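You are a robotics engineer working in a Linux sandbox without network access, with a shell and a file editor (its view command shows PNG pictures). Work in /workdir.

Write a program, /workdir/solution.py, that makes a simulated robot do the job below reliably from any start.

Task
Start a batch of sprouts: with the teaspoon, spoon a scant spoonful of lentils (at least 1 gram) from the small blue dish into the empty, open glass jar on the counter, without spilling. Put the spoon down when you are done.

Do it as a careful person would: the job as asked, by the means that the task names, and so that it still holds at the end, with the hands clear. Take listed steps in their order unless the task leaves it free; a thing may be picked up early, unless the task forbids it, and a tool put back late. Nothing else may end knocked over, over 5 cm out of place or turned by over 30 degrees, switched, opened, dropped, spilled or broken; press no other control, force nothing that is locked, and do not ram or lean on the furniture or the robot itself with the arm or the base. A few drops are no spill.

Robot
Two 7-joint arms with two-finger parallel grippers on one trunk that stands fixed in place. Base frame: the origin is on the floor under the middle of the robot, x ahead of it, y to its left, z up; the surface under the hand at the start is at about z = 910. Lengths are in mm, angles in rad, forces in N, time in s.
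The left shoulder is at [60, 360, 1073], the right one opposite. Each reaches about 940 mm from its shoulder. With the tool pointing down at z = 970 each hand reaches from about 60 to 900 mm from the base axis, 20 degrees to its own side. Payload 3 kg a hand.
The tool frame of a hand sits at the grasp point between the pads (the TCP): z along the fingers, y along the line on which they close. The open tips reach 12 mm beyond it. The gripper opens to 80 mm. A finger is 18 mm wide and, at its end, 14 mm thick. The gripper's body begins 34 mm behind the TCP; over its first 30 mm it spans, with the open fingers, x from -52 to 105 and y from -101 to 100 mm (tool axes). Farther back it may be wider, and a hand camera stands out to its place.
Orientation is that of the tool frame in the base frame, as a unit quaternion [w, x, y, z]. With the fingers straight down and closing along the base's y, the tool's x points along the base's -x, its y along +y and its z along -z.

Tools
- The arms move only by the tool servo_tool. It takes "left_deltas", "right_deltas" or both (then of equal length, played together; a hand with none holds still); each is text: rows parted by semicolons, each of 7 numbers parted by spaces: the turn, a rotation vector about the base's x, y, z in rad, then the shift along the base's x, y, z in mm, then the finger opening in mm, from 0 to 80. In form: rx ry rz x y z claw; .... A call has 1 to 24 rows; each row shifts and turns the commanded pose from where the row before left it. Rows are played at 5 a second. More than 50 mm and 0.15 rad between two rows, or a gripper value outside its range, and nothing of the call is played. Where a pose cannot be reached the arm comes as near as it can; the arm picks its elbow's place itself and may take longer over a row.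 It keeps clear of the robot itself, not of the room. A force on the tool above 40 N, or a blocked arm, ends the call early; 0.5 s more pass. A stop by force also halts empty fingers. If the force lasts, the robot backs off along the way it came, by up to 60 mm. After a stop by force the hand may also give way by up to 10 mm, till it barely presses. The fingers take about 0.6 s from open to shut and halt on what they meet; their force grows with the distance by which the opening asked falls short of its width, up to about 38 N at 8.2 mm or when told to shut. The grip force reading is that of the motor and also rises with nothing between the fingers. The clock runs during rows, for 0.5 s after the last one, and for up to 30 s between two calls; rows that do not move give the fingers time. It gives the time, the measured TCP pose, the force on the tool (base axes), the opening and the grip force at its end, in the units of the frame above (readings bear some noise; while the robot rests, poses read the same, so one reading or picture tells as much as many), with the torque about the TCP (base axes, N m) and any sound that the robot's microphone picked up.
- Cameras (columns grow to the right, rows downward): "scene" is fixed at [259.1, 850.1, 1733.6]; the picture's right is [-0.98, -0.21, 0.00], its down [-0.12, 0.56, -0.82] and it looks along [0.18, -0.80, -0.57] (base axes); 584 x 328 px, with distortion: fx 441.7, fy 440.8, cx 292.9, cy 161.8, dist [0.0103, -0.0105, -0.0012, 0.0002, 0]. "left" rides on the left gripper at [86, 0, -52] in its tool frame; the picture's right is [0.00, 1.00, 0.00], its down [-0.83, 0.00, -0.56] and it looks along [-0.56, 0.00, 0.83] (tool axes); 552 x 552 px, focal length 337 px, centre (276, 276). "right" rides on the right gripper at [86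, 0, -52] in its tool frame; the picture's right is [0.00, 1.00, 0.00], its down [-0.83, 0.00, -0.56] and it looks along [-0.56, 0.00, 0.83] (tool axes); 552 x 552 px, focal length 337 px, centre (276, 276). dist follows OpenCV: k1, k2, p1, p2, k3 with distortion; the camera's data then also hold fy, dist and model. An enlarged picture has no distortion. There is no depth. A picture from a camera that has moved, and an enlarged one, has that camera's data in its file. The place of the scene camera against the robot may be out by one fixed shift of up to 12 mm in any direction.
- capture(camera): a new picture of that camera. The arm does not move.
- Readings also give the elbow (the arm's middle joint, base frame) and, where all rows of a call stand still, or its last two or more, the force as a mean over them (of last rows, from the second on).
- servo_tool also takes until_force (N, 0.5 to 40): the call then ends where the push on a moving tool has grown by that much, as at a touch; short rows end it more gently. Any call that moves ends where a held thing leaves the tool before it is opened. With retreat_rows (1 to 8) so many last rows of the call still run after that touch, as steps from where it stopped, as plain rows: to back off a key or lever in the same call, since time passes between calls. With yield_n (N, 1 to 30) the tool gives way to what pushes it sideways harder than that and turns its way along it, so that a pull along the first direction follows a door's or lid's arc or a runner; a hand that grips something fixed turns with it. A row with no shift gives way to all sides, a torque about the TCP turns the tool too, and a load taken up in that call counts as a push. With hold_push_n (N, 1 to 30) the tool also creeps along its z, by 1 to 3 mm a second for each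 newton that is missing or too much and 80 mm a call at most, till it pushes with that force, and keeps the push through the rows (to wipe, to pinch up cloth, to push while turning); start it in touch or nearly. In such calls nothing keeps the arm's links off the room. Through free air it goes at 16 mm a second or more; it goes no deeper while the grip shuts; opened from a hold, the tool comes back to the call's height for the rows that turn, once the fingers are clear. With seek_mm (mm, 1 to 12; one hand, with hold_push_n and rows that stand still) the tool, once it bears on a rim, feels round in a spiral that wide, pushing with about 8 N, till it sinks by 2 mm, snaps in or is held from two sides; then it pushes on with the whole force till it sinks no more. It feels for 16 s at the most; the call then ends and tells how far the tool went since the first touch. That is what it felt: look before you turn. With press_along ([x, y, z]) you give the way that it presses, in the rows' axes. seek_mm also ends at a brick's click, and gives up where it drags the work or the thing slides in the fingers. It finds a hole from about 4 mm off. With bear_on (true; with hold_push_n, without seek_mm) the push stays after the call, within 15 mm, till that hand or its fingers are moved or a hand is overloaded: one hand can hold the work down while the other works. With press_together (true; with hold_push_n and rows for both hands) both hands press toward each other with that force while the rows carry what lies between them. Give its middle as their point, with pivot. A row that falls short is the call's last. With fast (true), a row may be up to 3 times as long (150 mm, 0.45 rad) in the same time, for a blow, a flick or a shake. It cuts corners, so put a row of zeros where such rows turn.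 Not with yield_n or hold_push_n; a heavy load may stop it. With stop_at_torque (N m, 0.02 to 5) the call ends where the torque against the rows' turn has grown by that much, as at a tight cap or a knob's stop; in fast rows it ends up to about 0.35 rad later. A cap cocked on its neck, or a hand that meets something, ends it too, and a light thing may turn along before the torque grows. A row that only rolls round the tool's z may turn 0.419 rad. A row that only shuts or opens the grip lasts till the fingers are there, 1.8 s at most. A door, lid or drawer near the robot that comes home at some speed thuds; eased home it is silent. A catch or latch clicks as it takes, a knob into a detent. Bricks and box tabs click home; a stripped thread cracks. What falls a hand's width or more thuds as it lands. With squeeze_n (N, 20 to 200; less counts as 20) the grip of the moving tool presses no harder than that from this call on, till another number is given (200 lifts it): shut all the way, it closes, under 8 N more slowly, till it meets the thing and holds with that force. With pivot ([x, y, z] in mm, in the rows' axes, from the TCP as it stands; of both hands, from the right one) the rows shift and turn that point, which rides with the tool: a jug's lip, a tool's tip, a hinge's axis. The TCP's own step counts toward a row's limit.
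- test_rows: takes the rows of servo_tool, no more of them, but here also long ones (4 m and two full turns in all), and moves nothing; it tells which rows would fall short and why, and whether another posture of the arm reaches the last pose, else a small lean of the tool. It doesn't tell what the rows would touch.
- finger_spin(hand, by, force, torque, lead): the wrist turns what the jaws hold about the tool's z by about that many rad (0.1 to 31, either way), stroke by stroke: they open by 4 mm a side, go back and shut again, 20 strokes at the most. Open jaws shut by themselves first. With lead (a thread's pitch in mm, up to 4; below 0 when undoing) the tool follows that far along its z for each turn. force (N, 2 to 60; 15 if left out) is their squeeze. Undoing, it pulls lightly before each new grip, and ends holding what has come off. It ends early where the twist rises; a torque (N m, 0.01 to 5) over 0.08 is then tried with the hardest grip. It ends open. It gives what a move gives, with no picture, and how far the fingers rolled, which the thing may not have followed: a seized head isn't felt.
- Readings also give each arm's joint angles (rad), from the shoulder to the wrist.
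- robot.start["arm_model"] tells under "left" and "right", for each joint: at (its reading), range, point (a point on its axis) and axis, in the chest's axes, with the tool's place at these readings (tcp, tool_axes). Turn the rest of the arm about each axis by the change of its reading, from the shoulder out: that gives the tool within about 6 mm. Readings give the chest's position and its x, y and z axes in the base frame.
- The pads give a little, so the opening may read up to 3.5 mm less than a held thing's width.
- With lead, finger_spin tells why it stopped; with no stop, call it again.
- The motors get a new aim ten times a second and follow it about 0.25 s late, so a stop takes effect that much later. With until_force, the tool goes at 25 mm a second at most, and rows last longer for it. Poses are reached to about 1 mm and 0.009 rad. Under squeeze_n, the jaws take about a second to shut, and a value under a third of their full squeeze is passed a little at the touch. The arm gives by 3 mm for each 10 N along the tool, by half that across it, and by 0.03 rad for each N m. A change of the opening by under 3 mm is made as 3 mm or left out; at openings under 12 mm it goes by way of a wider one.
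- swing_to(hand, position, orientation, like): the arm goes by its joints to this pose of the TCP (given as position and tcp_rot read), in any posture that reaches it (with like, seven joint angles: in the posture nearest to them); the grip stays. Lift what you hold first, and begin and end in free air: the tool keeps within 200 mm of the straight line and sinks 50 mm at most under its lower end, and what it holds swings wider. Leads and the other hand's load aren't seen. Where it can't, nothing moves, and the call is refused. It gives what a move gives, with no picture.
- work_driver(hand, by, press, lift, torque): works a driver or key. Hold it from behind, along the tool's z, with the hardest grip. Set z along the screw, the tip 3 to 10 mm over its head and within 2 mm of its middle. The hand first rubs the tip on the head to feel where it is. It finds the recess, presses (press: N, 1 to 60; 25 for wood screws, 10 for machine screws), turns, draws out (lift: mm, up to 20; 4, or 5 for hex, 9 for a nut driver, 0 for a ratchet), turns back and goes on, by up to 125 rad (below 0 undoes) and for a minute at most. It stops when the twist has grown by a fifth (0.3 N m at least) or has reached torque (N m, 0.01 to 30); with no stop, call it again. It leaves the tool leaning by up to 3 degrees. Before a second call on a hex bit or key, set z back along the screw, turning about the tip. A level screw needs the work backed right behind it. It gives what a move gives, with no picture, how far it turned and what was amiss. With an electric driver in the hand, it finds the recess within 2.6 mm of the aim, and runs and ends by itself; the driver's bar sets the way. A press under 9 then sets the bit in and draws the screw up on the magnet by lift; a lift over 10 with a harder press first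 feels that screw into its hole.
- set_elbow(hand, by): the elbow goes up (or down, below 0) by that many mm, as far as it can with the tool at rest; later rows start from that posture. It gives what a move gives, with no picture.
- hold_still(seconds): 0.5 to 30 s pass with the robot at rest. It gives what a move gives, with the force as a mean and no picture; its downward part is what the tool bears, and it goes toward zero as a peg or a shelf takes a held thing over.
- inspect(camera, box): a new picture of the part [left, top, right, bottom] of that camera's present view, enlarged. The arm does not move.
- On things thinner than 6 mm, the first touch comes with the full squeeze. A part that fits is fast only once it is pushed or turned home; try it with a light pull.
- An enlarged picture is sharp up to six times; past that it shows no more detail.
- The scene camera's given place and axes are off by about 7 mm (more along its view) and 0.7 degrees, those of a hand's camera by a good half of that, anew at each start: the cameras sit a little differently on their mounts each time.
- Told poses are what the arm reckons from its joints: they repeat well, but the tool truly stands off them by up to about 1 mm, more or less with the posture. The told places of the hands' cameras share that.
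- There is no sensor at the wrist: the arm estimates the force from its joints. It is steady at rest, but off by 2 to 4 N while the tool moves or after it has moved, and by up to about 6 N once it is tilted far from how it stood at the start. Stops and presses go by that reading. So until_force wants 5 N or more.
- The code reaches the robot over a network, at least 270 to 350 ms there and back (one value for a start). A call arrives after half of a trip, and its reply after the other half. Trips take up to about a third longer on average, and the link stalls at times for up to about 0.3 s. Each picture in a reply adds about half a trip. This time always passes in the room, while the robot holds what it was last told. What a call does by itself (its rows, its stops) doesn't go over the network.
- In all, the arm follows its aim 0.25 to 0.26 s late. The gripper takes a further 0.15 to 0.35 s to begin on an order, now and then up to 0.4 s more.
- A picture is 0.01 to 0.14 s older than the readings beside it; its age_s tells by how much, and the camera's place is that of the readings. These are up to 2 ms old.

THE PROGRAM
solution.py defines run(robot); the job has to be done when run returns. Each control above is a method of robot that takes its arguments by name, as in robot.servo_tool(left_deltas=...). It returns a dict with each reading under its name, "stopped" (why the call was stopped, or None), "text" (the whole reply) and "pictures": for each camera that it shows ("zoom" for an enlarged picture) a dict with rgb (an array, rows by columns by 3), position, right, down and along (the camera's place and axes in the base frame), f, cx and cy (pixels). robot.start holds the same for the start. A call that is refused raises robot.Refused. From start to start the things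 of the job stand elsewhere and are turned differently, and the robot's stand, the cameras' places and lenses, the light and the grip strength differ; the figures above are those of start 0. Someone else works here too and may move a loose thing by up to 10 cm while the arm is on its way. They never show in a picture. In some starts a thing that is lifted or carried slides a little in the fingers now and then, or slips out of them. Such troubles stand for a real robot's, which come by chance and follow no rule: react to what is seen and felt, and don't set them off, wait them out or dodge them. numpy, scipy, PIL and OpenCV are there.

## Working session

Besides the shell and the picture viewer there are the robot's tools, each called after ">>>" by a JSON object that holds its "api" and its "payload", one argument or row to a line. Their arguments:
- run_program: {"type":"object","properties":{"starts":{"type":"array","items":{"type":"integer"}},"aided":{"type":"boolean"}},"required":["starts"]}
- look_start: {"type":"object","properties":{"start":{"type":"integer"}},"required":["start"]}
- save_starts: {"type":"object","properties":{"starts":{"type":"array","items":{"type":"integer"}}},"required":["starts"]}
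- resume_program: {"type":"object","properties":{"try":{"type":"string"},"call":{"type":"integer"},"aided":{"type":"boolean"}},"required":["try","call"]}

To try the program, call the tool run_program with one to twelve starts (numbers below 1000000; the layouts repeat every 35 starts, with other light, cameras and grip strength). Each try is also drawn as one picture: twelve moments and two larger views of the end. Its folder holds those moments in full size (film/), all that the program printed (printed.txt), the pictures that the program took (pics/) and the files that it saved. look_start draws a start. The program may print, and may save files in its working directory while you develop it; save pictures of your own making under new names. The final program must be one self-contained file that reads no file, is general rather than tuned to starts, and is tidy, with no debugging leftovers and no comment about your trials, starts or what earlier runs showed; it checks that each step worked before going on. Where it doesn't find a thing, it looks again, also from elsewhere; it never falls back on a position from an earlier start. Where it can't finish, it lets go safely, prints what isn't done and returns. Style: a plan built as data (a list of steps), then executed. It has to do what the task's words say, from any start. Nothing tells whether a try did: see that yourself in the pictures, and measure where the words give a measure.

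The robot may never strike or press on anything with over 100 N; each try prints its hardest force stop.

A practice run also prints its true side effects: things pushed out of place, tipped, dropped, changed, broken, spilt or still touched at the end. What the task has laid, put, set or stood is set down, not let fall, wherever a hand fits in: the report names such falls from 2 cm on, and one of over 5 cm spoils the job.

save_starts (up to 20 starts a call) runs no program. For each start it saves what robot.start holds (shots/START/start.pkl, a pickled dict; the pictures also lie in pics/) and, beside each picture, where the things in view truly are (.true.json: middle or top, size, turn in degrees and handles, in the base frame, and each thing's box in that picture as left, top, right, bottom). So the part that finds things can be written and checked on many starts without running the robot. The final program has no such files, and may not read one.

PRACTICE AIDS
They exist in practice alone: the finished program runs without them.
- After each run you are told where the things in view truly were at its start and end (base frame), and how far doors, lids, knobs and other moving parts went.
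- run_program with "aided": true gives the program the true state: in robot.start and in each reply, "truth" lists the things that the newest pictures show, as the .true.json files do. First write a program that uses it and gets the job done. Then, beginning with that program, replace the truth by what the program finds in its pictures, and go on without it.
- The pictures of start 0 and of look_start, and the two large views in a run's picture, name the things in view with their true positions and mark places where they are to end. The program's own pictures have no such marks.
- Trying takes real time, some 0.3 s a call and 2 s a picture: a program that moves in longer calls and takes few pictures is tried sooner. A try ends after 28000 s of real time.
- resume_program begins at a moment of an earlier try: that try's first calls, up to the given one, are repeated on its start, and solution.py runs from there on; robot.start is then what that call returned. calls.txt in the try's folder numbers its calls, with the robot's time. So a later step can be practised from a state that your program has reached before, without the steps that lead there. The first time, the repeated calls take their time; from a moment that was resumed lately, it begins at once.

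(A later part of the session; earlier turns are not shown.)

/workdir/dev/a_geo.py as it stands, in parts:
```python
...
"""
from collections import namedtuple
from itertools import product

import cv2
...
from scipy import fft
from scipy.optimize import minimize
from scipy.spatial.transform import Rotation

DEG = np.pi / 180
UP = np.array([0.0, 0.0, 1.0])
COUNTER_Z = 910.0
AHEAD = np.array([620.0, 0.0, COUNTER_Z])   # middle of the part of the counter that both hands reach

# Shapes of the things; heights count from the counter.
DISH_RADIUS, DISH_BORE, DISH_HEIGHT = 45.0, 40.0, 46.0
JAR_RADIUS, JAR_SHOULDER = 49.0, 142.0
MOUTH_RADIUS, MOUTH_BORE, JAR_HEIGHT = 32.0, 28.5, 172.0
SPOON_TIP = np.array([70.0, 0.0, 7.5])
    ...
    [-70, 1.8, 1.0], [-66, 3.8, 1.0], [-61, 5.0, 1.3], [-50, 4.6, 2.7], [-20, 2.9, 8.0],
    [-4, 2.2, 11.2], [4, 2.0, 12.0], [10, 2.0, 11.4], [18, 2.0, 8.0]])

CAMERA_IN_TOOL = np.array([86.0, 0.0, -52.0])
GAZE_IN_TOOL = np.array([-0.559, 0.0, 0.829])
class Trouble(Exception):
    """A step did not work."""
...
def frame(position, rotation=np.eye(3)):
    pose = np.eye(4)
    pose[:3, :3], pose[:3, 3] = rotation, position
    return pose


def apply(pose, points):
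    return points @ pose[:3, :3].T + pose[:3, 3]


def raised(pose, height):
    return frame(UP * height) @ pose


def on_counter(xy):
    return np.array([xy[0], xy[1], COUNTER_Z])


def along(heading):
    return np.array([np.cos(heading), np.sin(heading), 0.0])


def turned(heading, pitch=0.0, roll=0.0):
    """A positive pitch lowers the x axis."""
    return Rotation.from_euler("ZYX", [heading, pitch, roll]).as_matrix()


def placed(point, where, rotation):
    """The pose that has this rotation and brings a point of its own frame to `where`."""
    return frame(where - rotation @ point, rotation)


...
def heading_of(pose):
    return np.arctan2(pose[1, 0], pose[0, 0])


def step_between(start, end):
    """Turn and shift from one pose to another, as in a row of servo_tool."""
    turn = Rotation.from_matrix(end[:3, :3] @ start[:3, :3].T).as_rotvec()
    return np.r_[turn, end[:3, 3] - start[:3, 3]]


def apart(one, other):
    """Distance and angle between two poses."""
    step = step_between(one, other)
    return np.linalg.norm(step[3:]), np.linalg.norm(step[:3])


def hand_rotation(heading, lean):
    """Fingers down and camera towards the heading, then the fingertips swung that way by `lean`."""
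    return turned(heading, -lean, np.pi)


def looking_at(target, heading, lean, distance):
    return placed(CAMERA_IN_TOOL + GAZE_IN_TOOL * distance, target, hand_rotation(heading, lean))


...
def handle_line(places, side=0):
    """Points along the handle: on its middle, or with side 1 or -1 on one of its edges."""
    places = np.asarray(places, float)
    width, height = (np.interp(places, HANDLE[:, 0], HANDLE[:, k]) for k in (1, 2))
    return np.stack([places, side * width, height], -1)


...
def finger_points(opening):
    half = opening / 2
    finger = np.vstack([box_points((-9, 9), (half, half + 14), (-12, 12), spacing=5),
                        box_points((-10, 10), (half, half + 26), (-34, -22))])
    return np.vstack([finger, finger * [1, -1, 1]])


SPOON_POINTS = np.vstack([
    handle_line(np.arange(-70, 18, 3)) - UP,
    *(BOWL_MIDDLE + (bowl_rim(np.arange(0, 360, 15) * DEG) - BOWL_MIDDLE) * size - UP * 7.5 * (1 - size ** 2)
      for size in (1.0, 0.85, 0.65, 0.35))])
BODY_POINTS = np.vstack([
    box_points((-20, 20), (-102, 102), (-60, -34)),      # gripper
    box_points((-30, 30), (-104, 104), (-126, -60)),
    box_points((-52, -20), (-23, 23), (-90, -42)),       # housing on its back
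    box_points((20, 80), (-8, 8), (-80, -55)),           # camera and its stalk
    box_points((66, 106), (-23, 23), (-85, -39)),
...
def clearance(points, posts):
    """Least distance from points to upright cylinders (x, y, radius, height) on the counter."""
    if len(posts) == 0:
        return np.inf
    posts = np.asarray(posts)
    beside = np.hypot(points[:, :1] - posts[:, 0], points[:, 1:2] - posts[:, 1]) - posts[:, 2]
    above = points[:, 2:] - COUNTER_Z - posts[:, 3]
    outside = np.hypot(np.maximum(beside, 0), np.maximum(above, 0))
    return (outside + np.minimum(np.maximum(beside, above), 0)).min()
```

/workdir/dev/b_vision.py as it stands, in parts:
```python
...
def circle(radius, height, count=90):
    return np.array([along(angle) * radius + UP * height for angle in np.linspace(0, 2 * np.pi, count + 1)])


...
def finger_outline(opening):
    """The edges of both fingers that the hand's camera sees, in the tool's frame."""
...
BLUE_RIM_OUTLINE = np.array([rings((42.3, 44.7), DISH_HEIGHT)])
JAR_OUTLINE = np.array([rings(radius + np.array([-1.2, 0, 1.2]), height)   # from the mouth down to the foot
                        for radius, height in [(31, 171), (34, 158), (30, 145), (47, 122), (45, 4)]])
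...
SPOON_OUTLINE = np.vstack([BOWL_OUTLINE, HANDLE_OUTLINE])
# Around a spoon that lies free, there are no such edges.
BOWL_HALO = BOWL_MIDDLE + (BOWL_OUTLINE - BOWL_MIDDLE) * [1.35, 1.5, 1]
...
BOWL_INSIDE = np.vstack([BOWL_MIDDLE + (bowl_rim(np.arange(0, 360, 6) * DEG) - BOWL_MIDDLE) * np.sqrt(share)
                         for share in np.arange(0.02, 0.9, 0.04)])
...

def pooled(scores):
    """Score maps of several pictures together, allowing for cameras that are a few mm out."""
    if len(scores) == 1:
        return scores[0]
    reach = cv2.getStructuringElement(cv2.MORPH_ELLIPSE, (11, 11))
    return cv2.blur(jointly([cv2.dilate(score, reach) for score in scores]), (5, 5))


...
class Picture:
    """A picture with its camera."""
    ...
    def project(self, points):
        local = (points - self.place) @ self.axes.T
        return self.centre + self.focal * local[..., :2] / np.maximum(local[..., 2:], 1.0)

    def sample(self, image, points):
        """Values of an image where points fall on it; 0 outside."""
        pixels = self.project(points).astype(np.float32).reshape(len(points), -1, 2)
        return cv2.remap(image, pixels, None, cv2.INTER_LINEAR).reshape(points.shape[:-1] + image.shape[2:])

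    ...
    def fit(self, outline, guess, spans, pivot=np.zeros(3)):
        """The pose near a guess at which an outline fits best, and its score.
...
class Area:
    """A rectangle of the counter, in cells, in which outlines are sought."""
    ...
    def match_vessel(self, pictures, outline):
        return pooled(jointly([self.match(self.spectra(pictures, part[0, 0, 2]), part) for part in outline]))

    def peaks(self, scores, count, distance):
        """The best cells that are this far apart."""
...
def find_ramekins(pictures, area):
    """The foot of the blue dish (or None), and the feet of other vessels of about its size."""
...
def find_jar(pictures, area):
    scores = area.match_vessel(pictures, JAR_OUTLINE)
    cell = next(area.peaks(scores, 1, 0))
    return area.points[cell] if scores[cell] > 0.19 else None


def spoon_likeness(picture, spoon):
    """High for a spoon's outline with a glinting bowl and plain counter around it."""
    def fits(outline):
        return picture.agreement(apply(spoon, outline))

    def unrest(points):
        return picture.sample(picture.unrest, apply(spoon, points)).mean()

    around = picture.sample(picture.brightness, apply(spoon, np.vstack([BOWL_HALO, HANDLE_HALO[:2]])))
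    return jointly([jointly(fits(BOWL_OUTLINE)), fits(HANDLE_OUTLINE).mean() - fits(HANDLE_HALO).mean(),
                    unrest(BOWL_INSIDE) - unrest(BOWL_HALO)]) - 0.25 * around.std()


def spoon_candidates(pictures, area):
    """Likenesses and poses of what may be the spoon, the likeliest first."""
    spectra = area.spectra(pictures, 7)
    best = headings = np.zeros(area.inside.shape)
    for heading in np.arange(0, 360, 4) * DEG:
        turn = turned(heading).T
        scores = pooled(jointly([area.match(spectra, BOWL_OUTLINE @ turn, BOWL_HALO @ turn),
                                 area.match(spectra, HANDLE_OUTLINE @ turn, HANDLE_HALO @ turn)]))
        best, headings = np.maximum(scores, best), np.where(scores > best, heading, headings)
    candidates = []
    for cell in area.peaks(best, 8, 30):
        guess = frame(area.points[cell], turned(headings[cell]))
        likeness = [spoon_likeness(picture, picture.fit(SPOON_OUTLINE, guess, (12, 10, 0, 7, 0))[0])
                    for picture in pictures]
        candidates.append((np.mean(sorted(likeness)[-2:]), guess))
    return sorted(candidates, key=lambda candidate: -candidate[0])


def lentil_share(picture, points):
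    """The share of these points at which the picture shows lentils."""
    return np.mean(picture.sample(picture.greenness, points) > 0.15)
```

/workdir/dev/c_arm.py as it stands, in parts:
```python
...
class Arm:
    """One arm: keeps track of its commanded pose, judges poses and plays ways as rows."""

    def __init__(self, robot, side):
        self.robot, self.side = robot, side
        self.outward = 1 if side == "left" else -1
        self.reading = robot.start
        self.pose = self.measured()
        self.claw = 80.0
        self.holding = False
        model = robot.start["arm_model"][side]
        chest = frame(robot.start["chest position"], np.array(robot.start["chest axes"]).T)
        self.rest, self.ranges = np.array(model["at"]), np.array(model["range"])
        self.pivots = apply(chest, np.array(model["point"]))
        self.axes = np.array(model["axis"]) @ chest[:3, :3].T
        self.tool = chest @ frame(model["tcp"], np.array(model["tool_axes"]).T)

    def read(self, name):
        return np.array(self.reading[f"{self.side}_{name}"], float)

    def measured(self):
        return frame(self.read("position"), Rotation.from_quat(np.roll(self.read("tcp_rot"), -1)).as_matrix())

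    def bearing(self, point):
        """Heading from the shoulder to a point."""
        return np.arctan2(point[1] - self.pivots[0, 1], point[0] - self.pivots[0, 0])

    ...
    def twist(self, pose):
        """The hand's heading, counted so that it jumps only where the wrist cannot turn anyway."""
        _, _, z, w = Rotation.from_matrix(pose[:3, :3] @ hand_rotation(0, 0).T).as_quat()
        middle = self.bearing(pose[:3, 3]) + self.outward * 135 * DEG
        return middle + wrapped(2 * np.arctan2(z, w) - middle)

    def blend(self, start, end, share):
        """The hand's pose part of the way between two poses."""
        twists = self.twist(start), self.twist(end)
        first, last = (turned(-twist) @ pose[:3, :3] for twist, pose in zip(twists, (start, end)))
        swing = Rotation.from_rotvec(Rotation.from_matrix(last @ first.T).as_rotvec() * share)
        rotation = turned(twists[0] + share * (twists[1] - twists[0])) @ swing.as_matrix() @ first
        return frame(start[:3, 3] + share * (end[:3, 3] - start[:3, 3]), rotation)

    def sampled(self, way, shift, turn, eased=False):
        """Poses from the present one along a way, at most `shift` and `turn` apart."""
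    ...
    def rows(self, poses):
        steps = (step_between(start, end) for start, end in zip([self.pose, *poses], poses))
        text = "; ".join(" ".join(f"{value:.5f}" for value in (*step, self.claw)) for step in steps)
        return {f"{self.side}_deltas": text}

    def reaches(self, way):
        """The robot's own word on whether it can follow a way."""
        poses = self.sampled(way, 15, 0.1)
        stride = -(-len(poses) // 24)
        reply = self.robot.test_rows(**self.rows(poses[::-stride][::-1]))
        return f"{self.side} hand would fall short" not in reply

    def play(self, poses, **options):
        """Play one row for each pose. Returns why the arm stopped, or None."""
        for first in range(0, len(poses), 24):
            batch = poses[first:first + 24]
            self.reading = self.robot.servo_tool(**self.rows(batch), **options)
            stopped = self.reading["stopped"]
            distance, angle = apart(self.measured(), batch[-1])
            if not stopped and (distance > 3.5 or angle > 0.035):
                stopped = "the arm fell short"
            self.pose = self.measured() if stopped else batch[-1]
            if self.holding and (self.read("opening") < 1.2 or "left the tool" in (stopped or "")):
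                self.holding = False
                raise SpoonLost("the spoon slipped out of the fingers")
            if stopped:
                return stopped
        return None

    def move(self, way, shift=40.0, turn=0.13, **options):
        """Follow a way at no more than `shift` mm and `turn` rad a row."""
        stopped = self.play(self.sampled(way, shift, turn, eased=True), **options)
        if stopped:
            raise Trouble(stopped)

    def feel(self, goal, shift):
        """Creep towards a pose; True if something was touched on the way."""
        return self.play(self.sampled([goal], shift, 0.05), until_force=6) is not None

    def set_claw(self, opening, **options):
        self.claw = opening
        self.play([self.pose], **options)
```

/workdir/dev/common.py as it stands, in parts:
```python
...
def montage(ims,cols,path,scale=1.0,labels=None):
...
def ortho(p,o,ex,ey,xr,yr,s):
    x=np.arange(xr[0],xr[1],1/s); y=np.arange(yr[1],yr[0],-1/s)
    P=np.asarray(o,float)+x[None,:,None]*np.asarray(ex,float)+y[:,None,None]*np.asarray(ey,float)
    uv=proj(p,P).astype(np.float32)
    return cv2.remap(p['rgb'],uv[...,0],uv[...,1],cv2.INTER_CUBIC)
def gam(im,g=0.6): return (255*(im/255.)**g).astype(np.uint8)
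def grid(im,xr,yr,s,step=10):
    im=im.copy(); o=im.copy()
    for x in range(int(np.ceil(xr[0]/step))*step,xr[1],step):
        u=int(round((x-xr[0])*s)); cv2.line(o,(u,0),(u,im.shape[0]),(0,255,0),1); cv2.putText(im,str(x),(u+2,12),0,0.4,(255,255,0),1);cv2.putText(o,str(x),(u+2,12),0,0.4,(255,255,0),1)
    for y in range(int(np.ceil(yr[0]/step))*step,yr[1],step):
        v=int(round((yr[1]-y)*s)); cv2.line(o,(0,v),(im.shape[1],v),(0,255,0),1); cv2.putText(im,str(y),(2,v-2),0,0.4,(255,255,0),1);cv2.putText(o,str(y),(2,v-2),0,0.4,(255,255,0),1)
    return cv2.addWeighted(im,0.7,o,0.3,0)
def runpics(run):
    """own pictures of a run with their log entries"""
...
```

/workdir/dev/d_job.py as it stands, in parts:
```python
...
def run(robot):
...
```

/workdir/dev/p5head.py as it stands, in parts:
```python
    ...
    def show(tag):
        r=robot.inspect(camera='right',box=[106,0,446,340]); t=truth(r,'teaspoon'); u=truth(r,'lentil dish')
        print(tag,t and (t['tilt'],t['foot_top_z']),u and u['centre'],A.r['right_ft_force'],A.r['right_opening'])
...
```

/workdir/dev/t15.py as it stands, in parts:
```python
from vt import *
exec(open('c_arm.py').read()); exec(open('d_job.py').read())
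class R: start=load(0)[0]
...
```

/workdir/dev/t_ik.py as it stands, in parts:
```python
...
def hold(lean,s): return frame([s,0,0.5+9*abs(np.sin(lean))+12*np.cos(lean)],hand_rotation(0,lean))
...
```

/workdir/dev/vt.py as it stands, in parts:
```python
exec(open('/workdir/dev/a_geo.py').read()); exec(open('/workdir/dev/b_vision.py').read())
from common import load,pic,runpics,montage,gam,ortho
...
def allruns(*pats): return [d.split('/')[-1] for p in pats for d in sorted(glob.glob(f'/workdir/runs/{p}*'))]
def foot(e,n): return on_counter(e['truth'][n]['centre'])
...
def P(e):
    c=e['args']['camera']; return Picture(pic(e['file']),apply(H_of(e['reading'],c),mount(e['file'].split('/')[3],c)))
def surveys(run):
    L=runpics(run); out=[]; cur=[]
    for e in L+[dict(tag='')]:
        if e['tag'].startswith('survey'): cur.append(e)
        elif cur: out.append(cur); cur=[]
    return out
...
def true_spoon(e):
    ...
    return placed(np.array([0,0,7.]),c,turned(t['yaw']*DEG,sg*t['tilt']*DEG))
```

```bash
cd /workdir/dev; export OMP_NUM_THREADS=1; cp d_job.py d_job_aided.py; cp c_arm.py c_arm_aided.py; python3 - <<'EOF'
s=open('a_geo.py').read()
s=s.replace("from itertools import product\n","").replace("from scipy.optimize import minimize\n","")
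s=s.replace('''def step_between(''','''def flattened(pose):
    return frame(on_counter(pose[:3, 3]), turned(heading_of(pose)))


def arch(start, end, level):
    """A way from one pose to another that crosses at this level or higher."""
    return [raised(pose, max(0.0, level - pose[2, 3])) for pose in (start, end)] + [end]


def step_between(''',1)
s=s.replace('''CAMERA_IN_TOOL =''','''LAYER_WEIGHT = 0.0018   # grams for each square mm that lentils cover

CAMERA_IN_TOOL =''',1).replace('''[18, 2.0, 8.0]])

LAYER''','''[18, 2.0, 8.0]])
LAYER''')
open('a_geo.py','w').write(s)

s=open('c_arm.py').read()
s=s.replace('''"""One arm: keeps track of its commanded pose, judges poses and plays ways as rows."""''','''"""One arm: keeps track of its commanded pose, judges poses, plays ways as rows and takes pictures."""''')
s=s.replace('''np.array(model["tool_axes"]).T)
''','''np.array(model["tool_axes"]).T)
        self.camera_places = []
        self.picture(robot.start["pictures"][side])
''',1)
s=s.replace('''    def bearing(self''','''    def picture(self, shot):
        """Where the empty fingers show in the first few pictures tells how the camera sits on the hand."""
        hand = self.measured()
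        picture = Picture(shot, apply(hand, CAMERA_IN_TOOL))
        if len(self.camera_places) < 4 and not self.holding:
            fingers, _ = picture.fit(finger_outline(self.read("opening")), hand, (15, 13, 15, 0, 0))
            self.camera_places.append(apply(np.linalg.inv(fingers), picture.place))
        picture.place = apply(hand, np.median(self.camera_places, 0))
        return picture

    def look(self):
        return self.picture(self.robot.capture(camera=self.side)["pictures"][self.side])

    def zoom(self, box):
        return self.picture(self.robot.inspect(camera=self.side, box=box)["pictures"]["zoom"])

    def bearing(self''',1)
a=s.index('    def reaches('); b=s.index('    def play(')
s=s[:a]+s[b:]
s=s.replace("self.pose = self.measured() if stopped else batch[-1]","self.pose = self.blend(batch[-1], self.measured(), 1.0 if stopped else 0.5)")
open('c_arm.py','w').write(s)

s=open('b_vision.py').read()
s=s.replace('''    def sample(self''','''    def box_around(self, point, radius):
        """A square part of the picture that shows this much around a point."""
        side = self.rgb.shape[0]
        half = int(min(radius * self.focal / np.linalg.norm(point - self.place), side / 2))
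        column, row = (int(value) for value in np.clip(self.project(point), half, side - half))
        return [column - half, row - half, column + half, row + half]

    def sample(self''',1)
s=s.replace('''def spoon_likeness(''','''def measure_vessel(picture, foot, outline, least_score):
    """The foot of a vessel that stood here when last seen, from one close picture; None if it does not show."""
    area = Area(foot, 125)
    likeliest = area.points[next(area.peaks(area.match_vessel([picture], outline), 1, 0))]
    pose, score = best_fit(picture.fit(outline, frame(guess), (10, 10, 0, 0, 0)) for guess in (foot, likeliest))
    return pose[:3, 3] if score > least_score else None


def spoon_likeness(''',1)
s=s.replace('''def pooled(''','''def best_fit(fits):
    return max(fits, key=lambda fit: fit[1])


def pooled(''',1)
s=s.replace('''def lentil_share(''','''def measure_lying_spoon(picture, guess):
    """The pose of the spoon if a close picture shows it near the guess, else None."""
    spoon, _ = picture.fit(SPOON_OUTLINE, guess, (22, 18, 2, 9, 0))
    return flattened(spoon) if spoon_likeness(picture, spoon) > 0.25 else None


def measure_held_spoon(picture, hand, hold):
    """The pose of the spoon, which may have slid or tilted between the fingers, or None."""
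    spoon, score = best_fit(picture.fit(HELD_OUTLINE, hand @ np.linalg.inv(hold), spans, handle_line(hold[0, 3] + 5))
                            for spans in ((8, 3, 3, 3, 10), (24, 2, 4, 2, 26)))
    return spoon if score > 0.3 else None


def lentil_share(''',1)
s=s.replace('''# Around a spoon''','''HELD_OUTLINE = SPOON_OUTLINE[:-2]
# Around a spoon''',1)
s=s.rstrip()+'''


def grams_in_jar(picture, foot):
    """The weight of the lentils that lie spread on the jar's bottom, seen from above."""
    radius = JAR_RADIUS - 4
    bottom = foot + np.array([circle(radius * np.sqrt(share), 8, 240) for share in np.arange(0.005, 1, 0.01)])
    return lentil_share(picture, bottom) * np.pi * radius ** 2 * LAYER_WEIGHT


'''
open('b_vision.py','w').write(s)
EOF
cat > t16.py <<'EOF'
from vt import *
from multiprocessing import Pool
def bg(pictures,foot):
    wall = foot + np.array([circle(radius, height) for radius in range(40, 50) for height in (25, DISH_HEIGHT)])
    inside = foot + np.array([circle(radius, 18) for radius in range(10, 36, 5)])
    return np.array([max(np.percentile(picture.sample(picture.blueness, wall), 93) for picture in pictures),max(np.percentile(picture.sample(picture.greenness, inside), 80) for picture in pictures)])
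def one(run):
    cv2.setNumThreads(0); txt=[]
    for sv in surveys(run)[:1]:
        ps=[P(e) for e in sv if e['call']=='capture'][:3]; e=sv[-1]; A=Area(AHEAD,(270,420)); t=time.time()
        d,o=find_ramekins(ps,A); j=find_jar(ps,A); C=spoon_candidates(ps,A); T=true_spoon(e)
        err=lambda f,n:None if f is None else round(np.linalg.norm(f-foot(e,n)),1)
        txt.append(f"{run[9:]} dish {err(d,'lentil dish')} {bg(ps,foot(e,'lentil dish'))} oth {[(float(err(x,'radish seed dish'))) for x in o]} {bg(ps,foot(e,'radish seed dish'))} jar {err(j,'mason jar')} spoon "+' '.join('%.2f%s'%(l,'*' if apart(g,T)[0]<15 and apart(g,T)[1]<.15 else '') for l,g in C[:3])+' t%.0f'%(time.time()-t))
    for e in runpics(run):
        if e['tag']=='withdraw': txt[-1]+=' g %.2f'%grams_in_jar(P(e),foot(e,'mason jar'))
    L=[]
    for e in runpics(run):
        if e['tag'].endswith(('grasp','lay')):
            p=P(e); T=flattened(true_spoon(e)); S,sc=p.fit(SPOON_OUTLINE,T@frame([5,5,0],turned(.05)),(22,18,2,9,0))
            B,sb=p.fit(SPOON_OUTLINE,T@frame([10,32,0],turned(.05)),(22,18,2,9,0)); B2,_=p.fit(SPOON_OUTLINE,T@frame([40,0,0],turned(.05)),(22,18,2,9,0))
            L.append([spoon_likeness(p,S),apart(S,T)[0],apart(S,T)[1]/DEG,spoon_likeness(p,B),spoon_likeness(p,B2)])
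    return '\n'.join(txt),L
with Pool(2) as p: R=p.map(one,allruns(*sys.argv[1:]),1)
for r in R: print(r[0])
print(np.percentile(np.vstack([r[1] for r in R]),[0,3,10,50,90,97,100],0))
EOF
time python3 t16.py 016 017
```

```text
multiprocessing.pool.RemoteTraceback: 
"""
Traceback (most recent call last):
  File "/workdir/dev/t16.py", line 13, in one
    txt.append(f"{run[9:]} dish {err(d,'lentil dish')} {bg(ps,foot(e,'lentil dish'))} oth {[(float(err(x,'radish seed dish'))) for x in o]} {bg(ps,foot(e,'radish seed dish'))} jar {err(j,'mason jar')} spoon "+' '.join('%.2f%s'%(l,'*' if apart(g,T)[0]<15 and apart(g,T)[1]<.15 else '') for l,g in C[:3])+' t%.0f'%(time.time()-t))
                                                                                                   ~~~^^^^^^^^^^^^^^^^^^^^^^
  File "/workdir/dev/t16.py", line 12, in <lambda>
    err=lambda f,n:None if f is None else round(np.linalg.norm(f-foot(e,n)),1)
                                                                 ~~~~^^^^^
  File "/workdir/dev/vt.py", line 6, in foot
    def foot(e,n): return on_counter(e['truth'][n]['centre'])
                                     ~~~~~~~~~~^^^
KeyError: 'radish seed dish'
"""

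The above exception was the direct cause of the following exception:

Traceback (most recent call last):
  File "/workdir/dev/t16.py", line 23, in <module>
    with Pool(2) as p: R=p.map(one,allruns(*sys.argv[1:]),1)
                         ~~~~~^^^^^^^^^^^^^^^^^^^^^^^^^^^^^^
KeyError: 'radish seed dish'

real	3m28.560s
user	6m24.797s
sys	0m13.979s
```

```bash
cd /workdir/dev; export OMP_NUM_THREADS=1; python3 - <<'EOF'
s=open('t16.py').read()
s=s.replace("{[(float(err(x,'radish seed dish'))) for x in o]} {bg(ps,foot(e,'radish seed dish'))}","{' '.join(str(x[:2].round())+str(bg(ps,x)) for x in o)}")
open('t16.py','w').write(s)
EOF
time python3 t16.py 016 017 2>&1 | tail -30
```

```text
14 dish 2.2 [0.58 0.29] oth [ 731. -240.][0.13 0.08] [ 842. -144.][0.13 0.02] jar 2.9 spoon 0.39* 0.19 0.16 t19 g 2.17
33 dish 0.0 [0.86 0.28] oth [ 780. -140.][0.13 0.09] jar 1.7 spoon 0.39* 0.13 0.12 t25 g 1.76
1 dish 1.1 [0.77 0.27] oth [ 780. -190.][0.15 0.07] jar 0.4 spoon 0.35* 0.10 0.09 t19 g 2.93
10 dish 3.9 [0.51 0.28] oth [ 775. -245.][0.18 0.07] jar 5.5 spoon 0.48* 0.08 0.07 t19 g 2.09
12 dish 3.1 [0.77 0.27] oth [ 830. -240.][0.19 0.07] jar 1.1 spoon 0.45* 0.17 0.08 t21
16 dish 2.5 [0.87 0.27] oth [ 781. -192.][0.18 0.07] [889. -96.][0.18 0.04] jar 1.7 spoon 0.48* 0.19 0.09 t20 g 2.46
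19 dish 1.6 [0.78 0.29] oth [ 730. -138.][0.14 0.08] jar 2.5 spoon 0.36* 0.09 0.09 t19 g 2.69
22 dish 2.9 [0.83 0.29] oth [ 729. -142.][0.12 0.08] [839. -45.][0.13 0.08] jar 1.4 spoon 0.47* 0.17 0.14 t20 g 1.93
25 dish 2.9 [0.95 0.3 ] oth [ 731. -244.][0.12 0.08] [ 841. -149.][0.12 0.03] jar 2.3 spoon 0.41* 0.19 0.16 t21 g 2.02
28 dish 3.6 [1.14 0.29] oth [ 730. -241.][0.12 0.07] [ 839. -148.][0.13 0.02] jar 3.0 spoon 0.36* 0.19 0.16 t19 g 2.47
3 dish 2.9 [0.95 0.27] oth [ 831. -141.][0.16 0.07] jar 1.1 spoon 0.41* 0.13 0.10 t19 g 2.11
30 dish 1.3 [0.69 0.29] oth [ 730. -241.][0.14 0.08] [ 840. -146.][0.13 0.02] jar 2.5 spoon 0.39* 0.19 0.16 t20 g 2.60
31 dish 0.0 [0.66 0.27] oth [ 782. -240.][0.14 0.08] jar 0.8 spoon 0.31* 0.17 0.10 t20 g 2.34
6 dish 2.1 [0.86 0.29] oth [ 780. -191.][0.19 0.09] jar 2.3 spoon 0.39* 0.11 0.07 t21 g 2.40
[[-0.22  0.27  0.   -0.39 -0.43]
 [-0.03  0.42  0.01 -0.35 -0.3 ]
 [ 0.33  0.75  0.05 -0.09 -0.19]
 [ 0.4   1.38  0.29 -0.03  0.01]
 [ 0.46  2.35  0.82  0.01  0.09]
 [ 0.5   3.22  1.25  0.02  0.12]
 [ 0.53  4.28  1.41  0.11  0.17]]
real	3m53.810s
user	7m2.697s
sys	0m16.096s
```

```bash
cd /workdir/dev; cat > d_job.py <<'EOF'
# ----------------------------------------------------------------------------------------- job

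def grip_at(place, heading, lean, gap):
    """The hand's pose in the spoon's frame, with the fingertips `gap` above the counter."""
    return frame([place, 0, gap + 9 * np.sin(lean) + 12 * np.cos(lean)], hand_rotation(heading, lean))


PEN_GRIP = grip_at(-30, 0, 40 * DEG, 0.5)
UPRIGHT_GRIPS = grip_at(-5, 0, 0, 4), grip_at(-5, np.pi, 0, 4)
OPEN = 30.0
HAND_POINTS = np.vstack([BODY_POINTS, finger_points(OPEN)])
SAFE_Z = COUNTER_Z + JAR_HEIGHT + 40
FULL, EMPTY = 0.42, 0.15   # shares of the spoon's bowl that lentils cover

LOOKOUTS = [   # shift of the aim from AHEAD, hand's heading and lean in degrees, distance
    ((0, 0, 0), 160, 5, 520), ((0, -40, 0), 95, 5, 460), ((0, 0, 0), 20, 40, 460),
    ((-30, -160, 0), 10, 40, 380), ((0, -150, 0), 125, 0, 470), ((0, 120, 0), 200, 5, 480),
    ((0, 150, 0), 100, 5, 480), ((0, 150, 0), 30, 40, 450)]

# Ways of the spoon's tip: ahead of the vessel's middle, height, pitch in degrees.
TO_DISH = [(5, 95, 12), (20, 64, 38)]
DIPPING = [(0, 45, 50), (-6, 24, 53)]
STROKE = [(-6, 7.5, 52), (12, 7.5, 42), (30, 7.5, 32), (32, 16, 25), (34, 30, 14), (34, 45, 2), (28, 66, -12)]
SETTLING = [(22, 88, -24), (26, 62, 2)]
EMPTYING = [(15, 50, 15), (0, 40, 55)]
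ABOVE_DISH = (26, JAR_HEIGHT + 33, -5)
TO_JAR = [(-45, JAR_HEIGHT + 33, -5), (20, JAR_HEIGHT + 24, 0)]
TIPPING = [(18, JAR_HEIGHT + 8, 12), (13, JAR_HEIGHT - 7, 28), (8, JAR_HEIGHT - 16, 45), (0, JAR_HEIGHT - 20, 68)]
OUT_OF_JAR = [(0, JAR_HEIGHT + 15, 55), (15, JAR_HEIGHT + 30, 10)]


class Vessel:
    """The dish or the jar: its looks, its shape as upright cylinders, and where it stands."""

    def __init__(self, name, outline, least_score, cylinders):
        self.name, self.outline, self.least_score, self.cylinders = name, outline, least_score, cylinders
        self.foot = None


class Job:
    """What is known about the counter, and the steps of the job."""

    def __init__(self, robot):
        self.arms = self.worker, self.helper = Arm(robot, "left"), Arm(robot, "right")
        self.dish = Vessel("dish", BLUE_RIM_OUTLINE, 0.33, [(DISH_RADIUS, DISH_HEIGHT)])
        self.jar = Vessel("jar", JAR_OUTLINE[:-1], 0.16, [(JAR_RADIUS, JAR_SHOULDER), (NECK_RADIUS, JAR_HEIGHT)])
        self.others = []     # feet of other vessels
        self.spoon = None    # where it lies, or lay last
        self.hold = None     # the hand's pose in the frame of the spoon that it holds
        self.laying = None   # the same, as it was when the spoon left the counter
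        self.spoonfuls = 0
        self.facts = set()

    # Room and reach

    def room(self, hands, points=HAND_POINTS, but=None):
        """How far points of the hand stay from the vessels in these poses."""
        posts = [(*foot[:2], DISH_RADIUS, DISH_HEIGHT) for foot in self.others]
        posts += [(*vessel.foot[:2], *cylinder) for vessel in (self.dish, self.jar) if vessel is not but
                  for cylinder in vessel.cylinders]
        return min(clearance(apply(hand, points), posts) for hand in hands)

    def room_with_spoon(self, hands, hold):
        return self.room(hands, np.vstack([HAND_POINTS, apply(np.linalg.inv(hold), SPOON_POINTS)]))

    def handy(self, spoon, slack, room):
        """Whether the working hand can take a spoon that lies so."""
        hand = spoon @ PEN_GRIP
        return (np.cos(heading_of(spoon)) > 0.5 and self.room_with_spoon([hand], PEN_GRIP) > room
                and self.worker.slack([hand, raised(hand, 120)]) > slack)

    def free_place(self):
        """The nearest handy place for the spoon that is no deeper into the counter."""
        for shift in sorted(((x, y, 0) for x in range(-200, 1, 20) for y in range(-300, 301, 20)), key=np.linalg.norm):
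            place = frame(self.spoon[:3, 3] + shift, turned(20 * DEG))
            place[0, 3] = max(place[0, 3], NEAREST_X)
            if self.handy(place, 0.35, 25):
                return place
        raise Trouble("there is no free place for the spoon")

    def tip_way(self, foot, heading, way):
        """Hand poses that lead the spoon's tip along a way at a vessel."""
        return [placed(SPOON_TIP, foot + along(heading) * ahead + UP * height, turned(heading, pitch * DEG))
                @ self.hold for ahead, height, pitch in way]

    def best_heading(self, vessel, way, tried=()):
        """The heading of the spoon that leaves hand and joints the most room along a way."""
        def ease(heading):
            hands = self.tip_way(vessel.foot, heading, way)
            return min(self.room(hands, BODY_POINTS, but=vessel) / 60, self.worker.slack(hands))

        headings = np.arange(-20, 121, 5) * DEG
        eases = np.array([ease(heading) for heading in headings])
        if eases.max() < 0.05:
            raise Trouble(f"there is no room for the hand at the {vessel.name}")
        for heading in tried:
            eases[np.abs(headings - heading) < 18 * DEG] /= 4
        return headings[eases.argmax()]

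    # Motions

    def travel(self, arm, goal):
        """Bring an empty hand to a pose over the top of everything; if need be, it turns nearer the robot."""
        way = arch(arm.pose, goal, SAFE_Z)
        if arm.slack(arm.sampled(way[:2], 80, 0.4)) < 0.1:
            way[1:1] = [frame([500, arm.outward * 100, SAFE_Z + 80], hand_rotation(arm.twist(pose), 0))
                        for pose in way[:2]]
        arm.move(way)

    def rest(self, arm):
        aside = frame([400, arm.outward * 520, 1300], hand_rotation(arm.outward * 120 * DEG, 0))
        if apart(arm.pose, aside)[0] > 20:
            self.travel(arm, aside)

    def carry(self, arm, goal, turn):
        """Bring the spoon to a pose of the hand by the most direct way that is clear."""
        for level in np.arange(min(arm.pose[2, 3], goal[2, 3]), SAFE_Z + 200, 20):
            way = arch(arm.pose, goal, level)
            if self.room_with_spoon([arm.blend(*way[:2], share) for share in np.linspace(0, 1, 25)], self.hold) > 12:
                break
        arm.move(way, shift=18, turn=turn)

    def grasp(self, arm, grip):
        """Come down on the spoon, looking at it again on the way, and take it by the handle."""
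        self.rest(self.helper if arm is self.worker else self.worker)
        arm.claw = OPEN
        self.travel(arm, raised(self.spoon @ grip, 120))
        for height in (40, 4):
            seen = measure_lying_spoon(arm.look(), self.spoon)
            if seen is None:
                raise Trouble("the spoon is no longer where it was")
            self.spoon = seen
            arm.move([raised(seen @ grip, max(height, 20)), raised(seen @ grip, height)], shift=15, until_force=10)
        if grip is PEN_GRIP:
            if not arm.feel(raised(arm.pose, -10), 1):
                raise Trouble("the fingers did not find the counter")
            arm.play([raised(arm.pose, 0.5)])
        arm.set_claw(0)
        if not 2 < arm.read("opening") < 11:
            raise Trouble("the fingers did not close on the handle")
        arm.holding = True
        self.hold = self.laying = np.linalg.inv(self.spoon) @ arm.measured()

    def lay(self, arm, place):
        """Lower the spoon on to the counter, let go and check that it stayed there."""
        arm.move([raised(place @ self.laying, 28)], shift=15, until_force=10)
        arm.feel(raised(place @ self.laying, 0.5), 3)
        self.spoon = flattened(arm.measured() @ np.linalg.inv(self.hold))
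        arm.holding = False
        arm.set_claw(OPEN)
        arm.move([raised(arm.pose, 120)], shift=20)
        seen = measure_lying_spoon(arm.look(), self.spoon)
        if seen is None:
            raise Trouble("the spoon is not where it was laid")
        self.spoon = seen

    def approach(self, vessel, stops, work, turn, tried=()):
        """Bring the spoon to a vessel, looking at both at each stop. Returns the spoon's heading."""
        for _ in range(4):
            heading = self.best_heading(vessel, stops + work, tried)
            for stop in stops:
                self.carry(self.worker, *self.tip_way(vessel.foot, heading, [stop]), turn)
                foot = measure_vessel(self.look_at_spoon(), vessel.foot, vessel.outline, vessel.least_score)
                if foot is None or np.linalg.norm(foot - vessel.foot) > 14:
                    self.look_around(vessel, heading)
                    break
                vessel.foot = foot
            else:
                return heading
        raise Trouble(f"the {vessel.name} cannot be made out from near by")

    # Looks with the spoon in the hand

    def look_at_spoon(self):
        """A close picture of the held spoon; it also tells how the spoon now sits in the fingers."""
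        picture, hand = self.worker.look(), self.worker.measured()
        spoon = measure_held_spoon(picture, hand, self.hold)
        if spoon is None:
            raise Trouble("the spoon does not sit right in the fingers")
        self.hold = np.linalg.inv(spoon) @ hand
        return picture

    def load(self):
        """The share of the spoon's bowl that lentils cover."""
        picture = self.look_at_spoon()
        return lentil_share(picture, apply(self.worker.measured() @ np.linalg.inv(self.hold), BOWL_INSIDE))

    def look_around(self, vessel, heading):
        """Find a vessel again from higher up, with the spoon kept level."""
        pictures = []
        for side in (-70, 0, 70):
            spot = vessel.foot - along(self.worker.bearing(vessel.foot) + side * DEG) * 90
            goal, = self.tip_way(spot, heading, [(0, JAR_HEIGHT + 160, -3)])
            self.worker.move(arch(self.worker.pose, goal, SAFE_Z + 40), shift=18, turn=0.04)
            pictures.append(self.look_at_spoon())
        area = Area(vessel.foot, 150)
        foot = find_jar(pictures, area) if vessel is self.jar else find_ramekins(pictures, area)[0]
        if foot is None:
            raise Trouble(f"the {vessel.name} is not to be seen")
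        vessel.foot = foot

    # Steps

    def free_hands(self):
        """Lay the spoon down if a hand holds it: where it lay, unless that place is now taken."""
        for arm in self.arms:
            if arm.holding:
                free = self.room_with_spoon([self.spoon @ self.laying], self.laying) > 2
                place = self.spoon if free else self.free_place()
                self.carry(arm, raised(place @ self.laying, 100), turn=0.08)
                self.lay(arm, place)
            elif arm.claw < OPEN:
                arm.set_claw(OPEN)

    def survey(self):
        """Look at the counter from one place after another until dish, jar and spoon are found."""
        arm, area, pictures = self.worker, Area(AHEAD, (270, 420)), []
        dish = jar = spoon = None
        self.rest(self.helper)
        arm.claw = 80.0
        for shift, heading, lean, distance in LOOKOUTS:
            self.travel(arm, looking_at(AHEAD + shift, heading * DEG, lean * DEG, distance))
            pictures = pictures[-2:] + [arm.look()]
            if len(pictures) < 3:
                continue
            if dish is None:
                dish, self.others = find_ramekins(pictures, area)
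            if jar is None:
                jar = find_jar(pictures, area)
            if spoon is None:
                enlarged = (measure_lying_spoon(arm.zoom(pictures[-1].box_around(guess[:3, 3], 140)), guess)
                            for guess in spoon_candidates(pictures, area)[:3])
                spoon = next((seen for seen in enlarged if seen is not None), None)
            if not any(thing is None for thing in (dish, jar, spoon)):
                self.dish.foot, self.jar.foot, self.spoon = dish, jar, spoon
                return
        missing = [name for name, thing in dict(dish=dish, jar=jar, spoon=spoon).items() if thing is None]
        raise Trouble(f"no {' and no '.join(missing)} is to be seen")

    def lay_out_spoon(self):
        if self.handy(self.spoon, 0.2, 12):
            return
        place = self.free_place()

        def effort(arm, grip):
            hands = [self.spoon @ grip, place @ grip]
            slack = arm.slack(hands)
            if slack < 0 or self.room(hands) < 2:
                return np.inf
            return abs(arm.twist(hands[0]) - arm.twist(hands[1])) - 20 * min(slack, 0.4)

        arm, grip = min(product(self.arms, UPRIGHT_GRIPS), key=lambda choice: effort(*choice))
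        if effort(arm, grip) == np.inf:
            raise Trouble("neither hand can get at the spoon")
        self.grasp(arm, grip)
        arm.move([raised(arm.pose, 28)], shift=15)
        self.carry(arm, raised(place @ self.laying, 28), turn=0.1)
        self.lay(arm, place)

    def take_spoon(self):
        self.grasp(self.worker, PEN_GRIP)
        self.worker.move([raised(self.worker.pose, 75)], shift=15)
        self.look_at_spoon()

    def scoop(self):
        """Draw the spoon along the dish's bottom and up its wall; rock it so that loose lentils fall back."""
        arm, tried = self.worker, []
        for _ in range(4):
            heading = self.approach(self.dish, TO_DISH, DIPPING + STROKE + SETTLING + [ABOVE_DISH], 0.08, tried)
            distance, angle = apart(self.hold, PEN_GRIP)
            if distance > 14 or angle > 14 * DEG:
                raise Trouble("the spoon has slid too far in the fingers")
            arm.move(self.tip_way(self.dish.foot, heading, DIPPING), shift=10)
            arm.move(self.tip_way(self.dish.foot, heading, STROKE), shift=4, turn=0.04)
            self.look_at_spoon()
            for hand in self.tip_way(self.dish.foot, heading, SETTLING):
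                arm.move([hand], shift=8, turn=0.06)
            if self.load() > FULL:
                arm.move(self.tip_way(self.dish.foot, heading, [ABOVE_DISH]), shift=15, turn=0.04)
                return
            arm.move(self.tip_way(self.dish.foot, heading, EMPTYING), shift=5, turn=0.06)
            tried.append(heading)
        raise Trouble("the spoon does not come up with enough lentils")

    def pour(self):
        """Lower the spoon's tip into the jar's mouth while tipping it."""
        heading = self.approach(self.jar, TO_JAR, TIPPING + OUT_OF_JAR, 0.04)
        self.worker.move(self.tip_way(self.jar.foot, heading, TO_JAR[-1:] + TIPPING), shift=5, turn=0.04)
        if self.load() > EMPTY:
            self.worker.move(self.tip_way(self.jar.foot, heading, TIPPING[-2:]), shift=10, turn=0.12)
        self.worker.move(self.tip_way(self.jar.foot, heading, OUT_OF_JAR), shift=12, turn=0.1)
        if self.load() > EMPTY:
            raise Trouble("the lentils did not leave the spoon")
        self.spoonfuls += 1

    def check_jar(self):
        self.travel(self.worker, looking_at(self.jar.foot, 30 * DEG, 34 * DEG, 330))
        picture = self.worker.look()
        foot = measure_vessel(picture, self.jar.foot, self.jar.outline, self.jar.least_score)
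        if foot is None:
            raise Trouble("the jar is not to be seen")
        grams = grams_in_jar(self.worker.zoom(picture.box_around(foot, 70)), foot)
        print(f"About {grams:.1f} g of lentils are in the jar.")

    def withdraw(self):
        for arm in self.arms:
            self.rest(arm)


Step = namedtuple("Step", "name action gives needless_once", defaults=[None, ()])

PLAN = [
    Step("free the hands", Job.free_hands, needless_once=["loaded"]),
    Step("find the things", Job.survey, needless_once=["loaded"]),
    Step("lay the spoon within easy reach", Job.lay_out_spoon, needless_once=["loaded", "laid down"]),
    Step("take the spoon", Job.take_spoon, needless_once=["loaded", "laid down"]),
    Step("scoop lentils from the dish", Job.scoop, "loaded", ["loaded", "poured"]),
    Step("tip the lentils into the jar", Job.pour, "poured", ["poured"]),
    Step("put the spoon down", Job.free_hands, "laid down", ["laid down"]),
    Step("look into the jar", Job.check_jar),
    Step("take the hands away", Job.withdraw)]


def run(robot):
    job = Job(robot)
    for _ in range(10):
        try:
            for step in PLAN:
                if job.facts.isdisjoint(step.needless_once):
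                    step.action(job)
                    job.facts.add(step.gives)
            return
        except (Trouble, robot.Refused) as trouble:
            print(f"{step.name}: {trouble}")
            if not job.worker.holding or "poured" in job.facts:
                job.facts.discard("loaded")
EOF
python3 - <<'EOF'
s=open('a_geo.py').read()
s=s.replace("from collections import namedtuple\n","from collections import namedtuple\nfrom itertools import product\n")
s=s.replace("MOUTH_RADIUS, MOUTH_BORE, JAR_HEIGHT = 32.0, 28.5, 172.0","NECK_RADIUS, JAR_HEIGHT = 35.0, 172.0")
s=s.replace("both hands reach\n","both hands reach\nNEAREST_X = 480.0                           # the spoon is laid no nearer to the counter's edge than this\n",1)
s=s.replace('''    if len(posts) == 0:
        return np.inf
''','')
open('a_geo.py','w').write(s)
s=open('b_vision.py').read()
s=s.replace('"""Likenesses and poses of what may be the spoon, the likeliest first."""','"""Poses of what may be the spoon, the likeliest first."""')
s=s.replace("    return sorted(candidates, key=lambda candidate: -candidate[0])","    return [guess for _, guess in sorted(candidates, key=lambda candidate: -candidate[0])]")
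open('b_vision.py','w').write(s)
EOF
python3 - <<'EOF'
import sys; sys.path.insert(0,'/workdir/dev')
from common import *
ims=[]
for s in (0,3,5,12):
    d,T=load(s); ims.append(grid(gam(ortho(d['pictures']['left'],[0,0,910],[1,0,0],[0,1,0],(200,900),(-300,400),0.55)),(200,900),(-300,400),0.55,100))
montage(ims,4,'/tmp/m1.png')
EOF
```

```text
(no output)
```

View /tmp/m1.png

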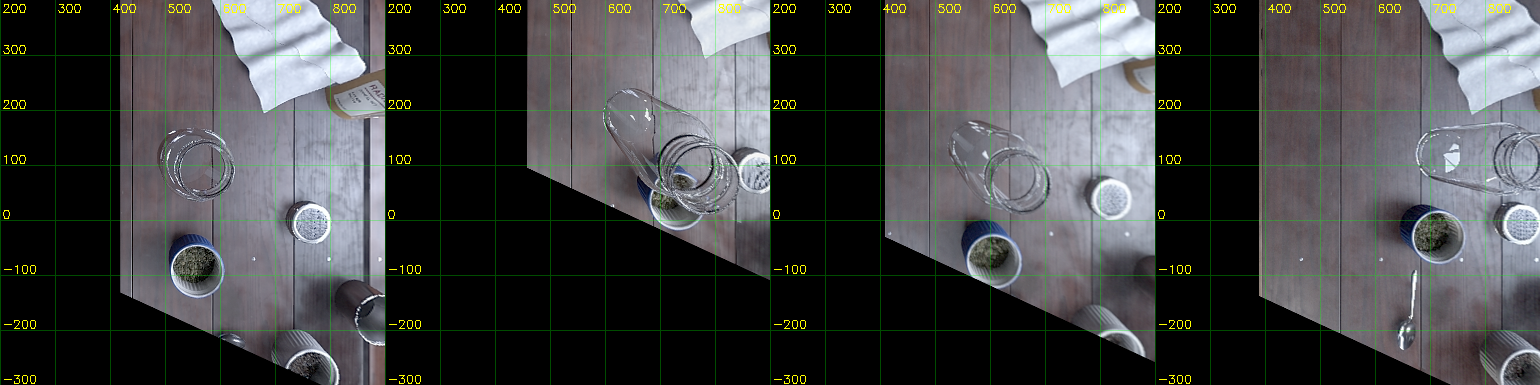

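```bash
cd /workdir/dev; cat > harness.py <<'EOF'


import pickle as _pk, sys as _sys, copy as _cp
TR={}; LOG=[]; JOB=[]; NOTES=[]
class _Proxy:
    def __init__(s,r): s._r=r; s.start=r.start; s.Refused=r.Refused; s.last=r.start; s._note(r.start)
    def _note(s,rep):
        for t in rep.get('truth',[]): TR[t['name']]=t
    def __getattr__(s,n):
        def f(**k):
            j=JOB[0]; st=_cp.deepcopy(dict(hold=j.hold,spoon=j.spoon,dish=j.dish.foot,jar=j.jar.foot,cam=[a.camera_places for a in j.arms]))
            rep=getattr(s._r,n)(**k); s._note(rep)
            if 'left_position' in rep: s.last=rep
            fr=_sys._getframe(1); tags=[]
            while fr and fr.f_code.co_name not in('run','work_through'): tags.append(fr.f_code.co_name); fr=fr.f_back
            LOG.append(dict(call=n,tags=tags,state=st,notes=[],args={a:b for a,b in k.items() if 'deltas' not in a},truth=dict(TR),seen=[t['name'] for t in rep.get('truth',[])],
                            text=rep.get('text','')[-300:],reading={a:b for a,b in s.last.items() if a.startswith(('left_','right_','clock','stopped','sound'))}))
            return rep
        return f
_init=Job.__init__
def _i(s,r): JOB.append(s); _init(s,r)
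Job.__init__=_i
def _spy(n):
    g=globals()[n]
    def f(*a):
        r=g(*a)
        if LOG: LOG[-1]['notes'].append((n,r[1] if n=='best_fit' else r))
        return r
    globals()[n]=f
for _n in('best_fit','lentil_share','spoon_likeness','grams_in_jar'): _spy(_n)
_run=run
def run(robot):
    try: _run(_Proxy(robot))
    finally: _pk.dump(LOG,open('log.pkl','wb'))
EOF
cat > build.sh <<'EOF'
#!/bin/sh
cd /workdir/dev
cat a_geo.py b_vision.py c_arm.py d_job.py > final.py
if [ "$1" = final ]; then cp final.py ../solution.py; else cat final.py harness.py > ../solution.py; fi
python3 -m py_compile ../solution.py && wc -l final.py
EOF
chmod +x build.sh; ./build.sh
```

```text
931 final.py
```

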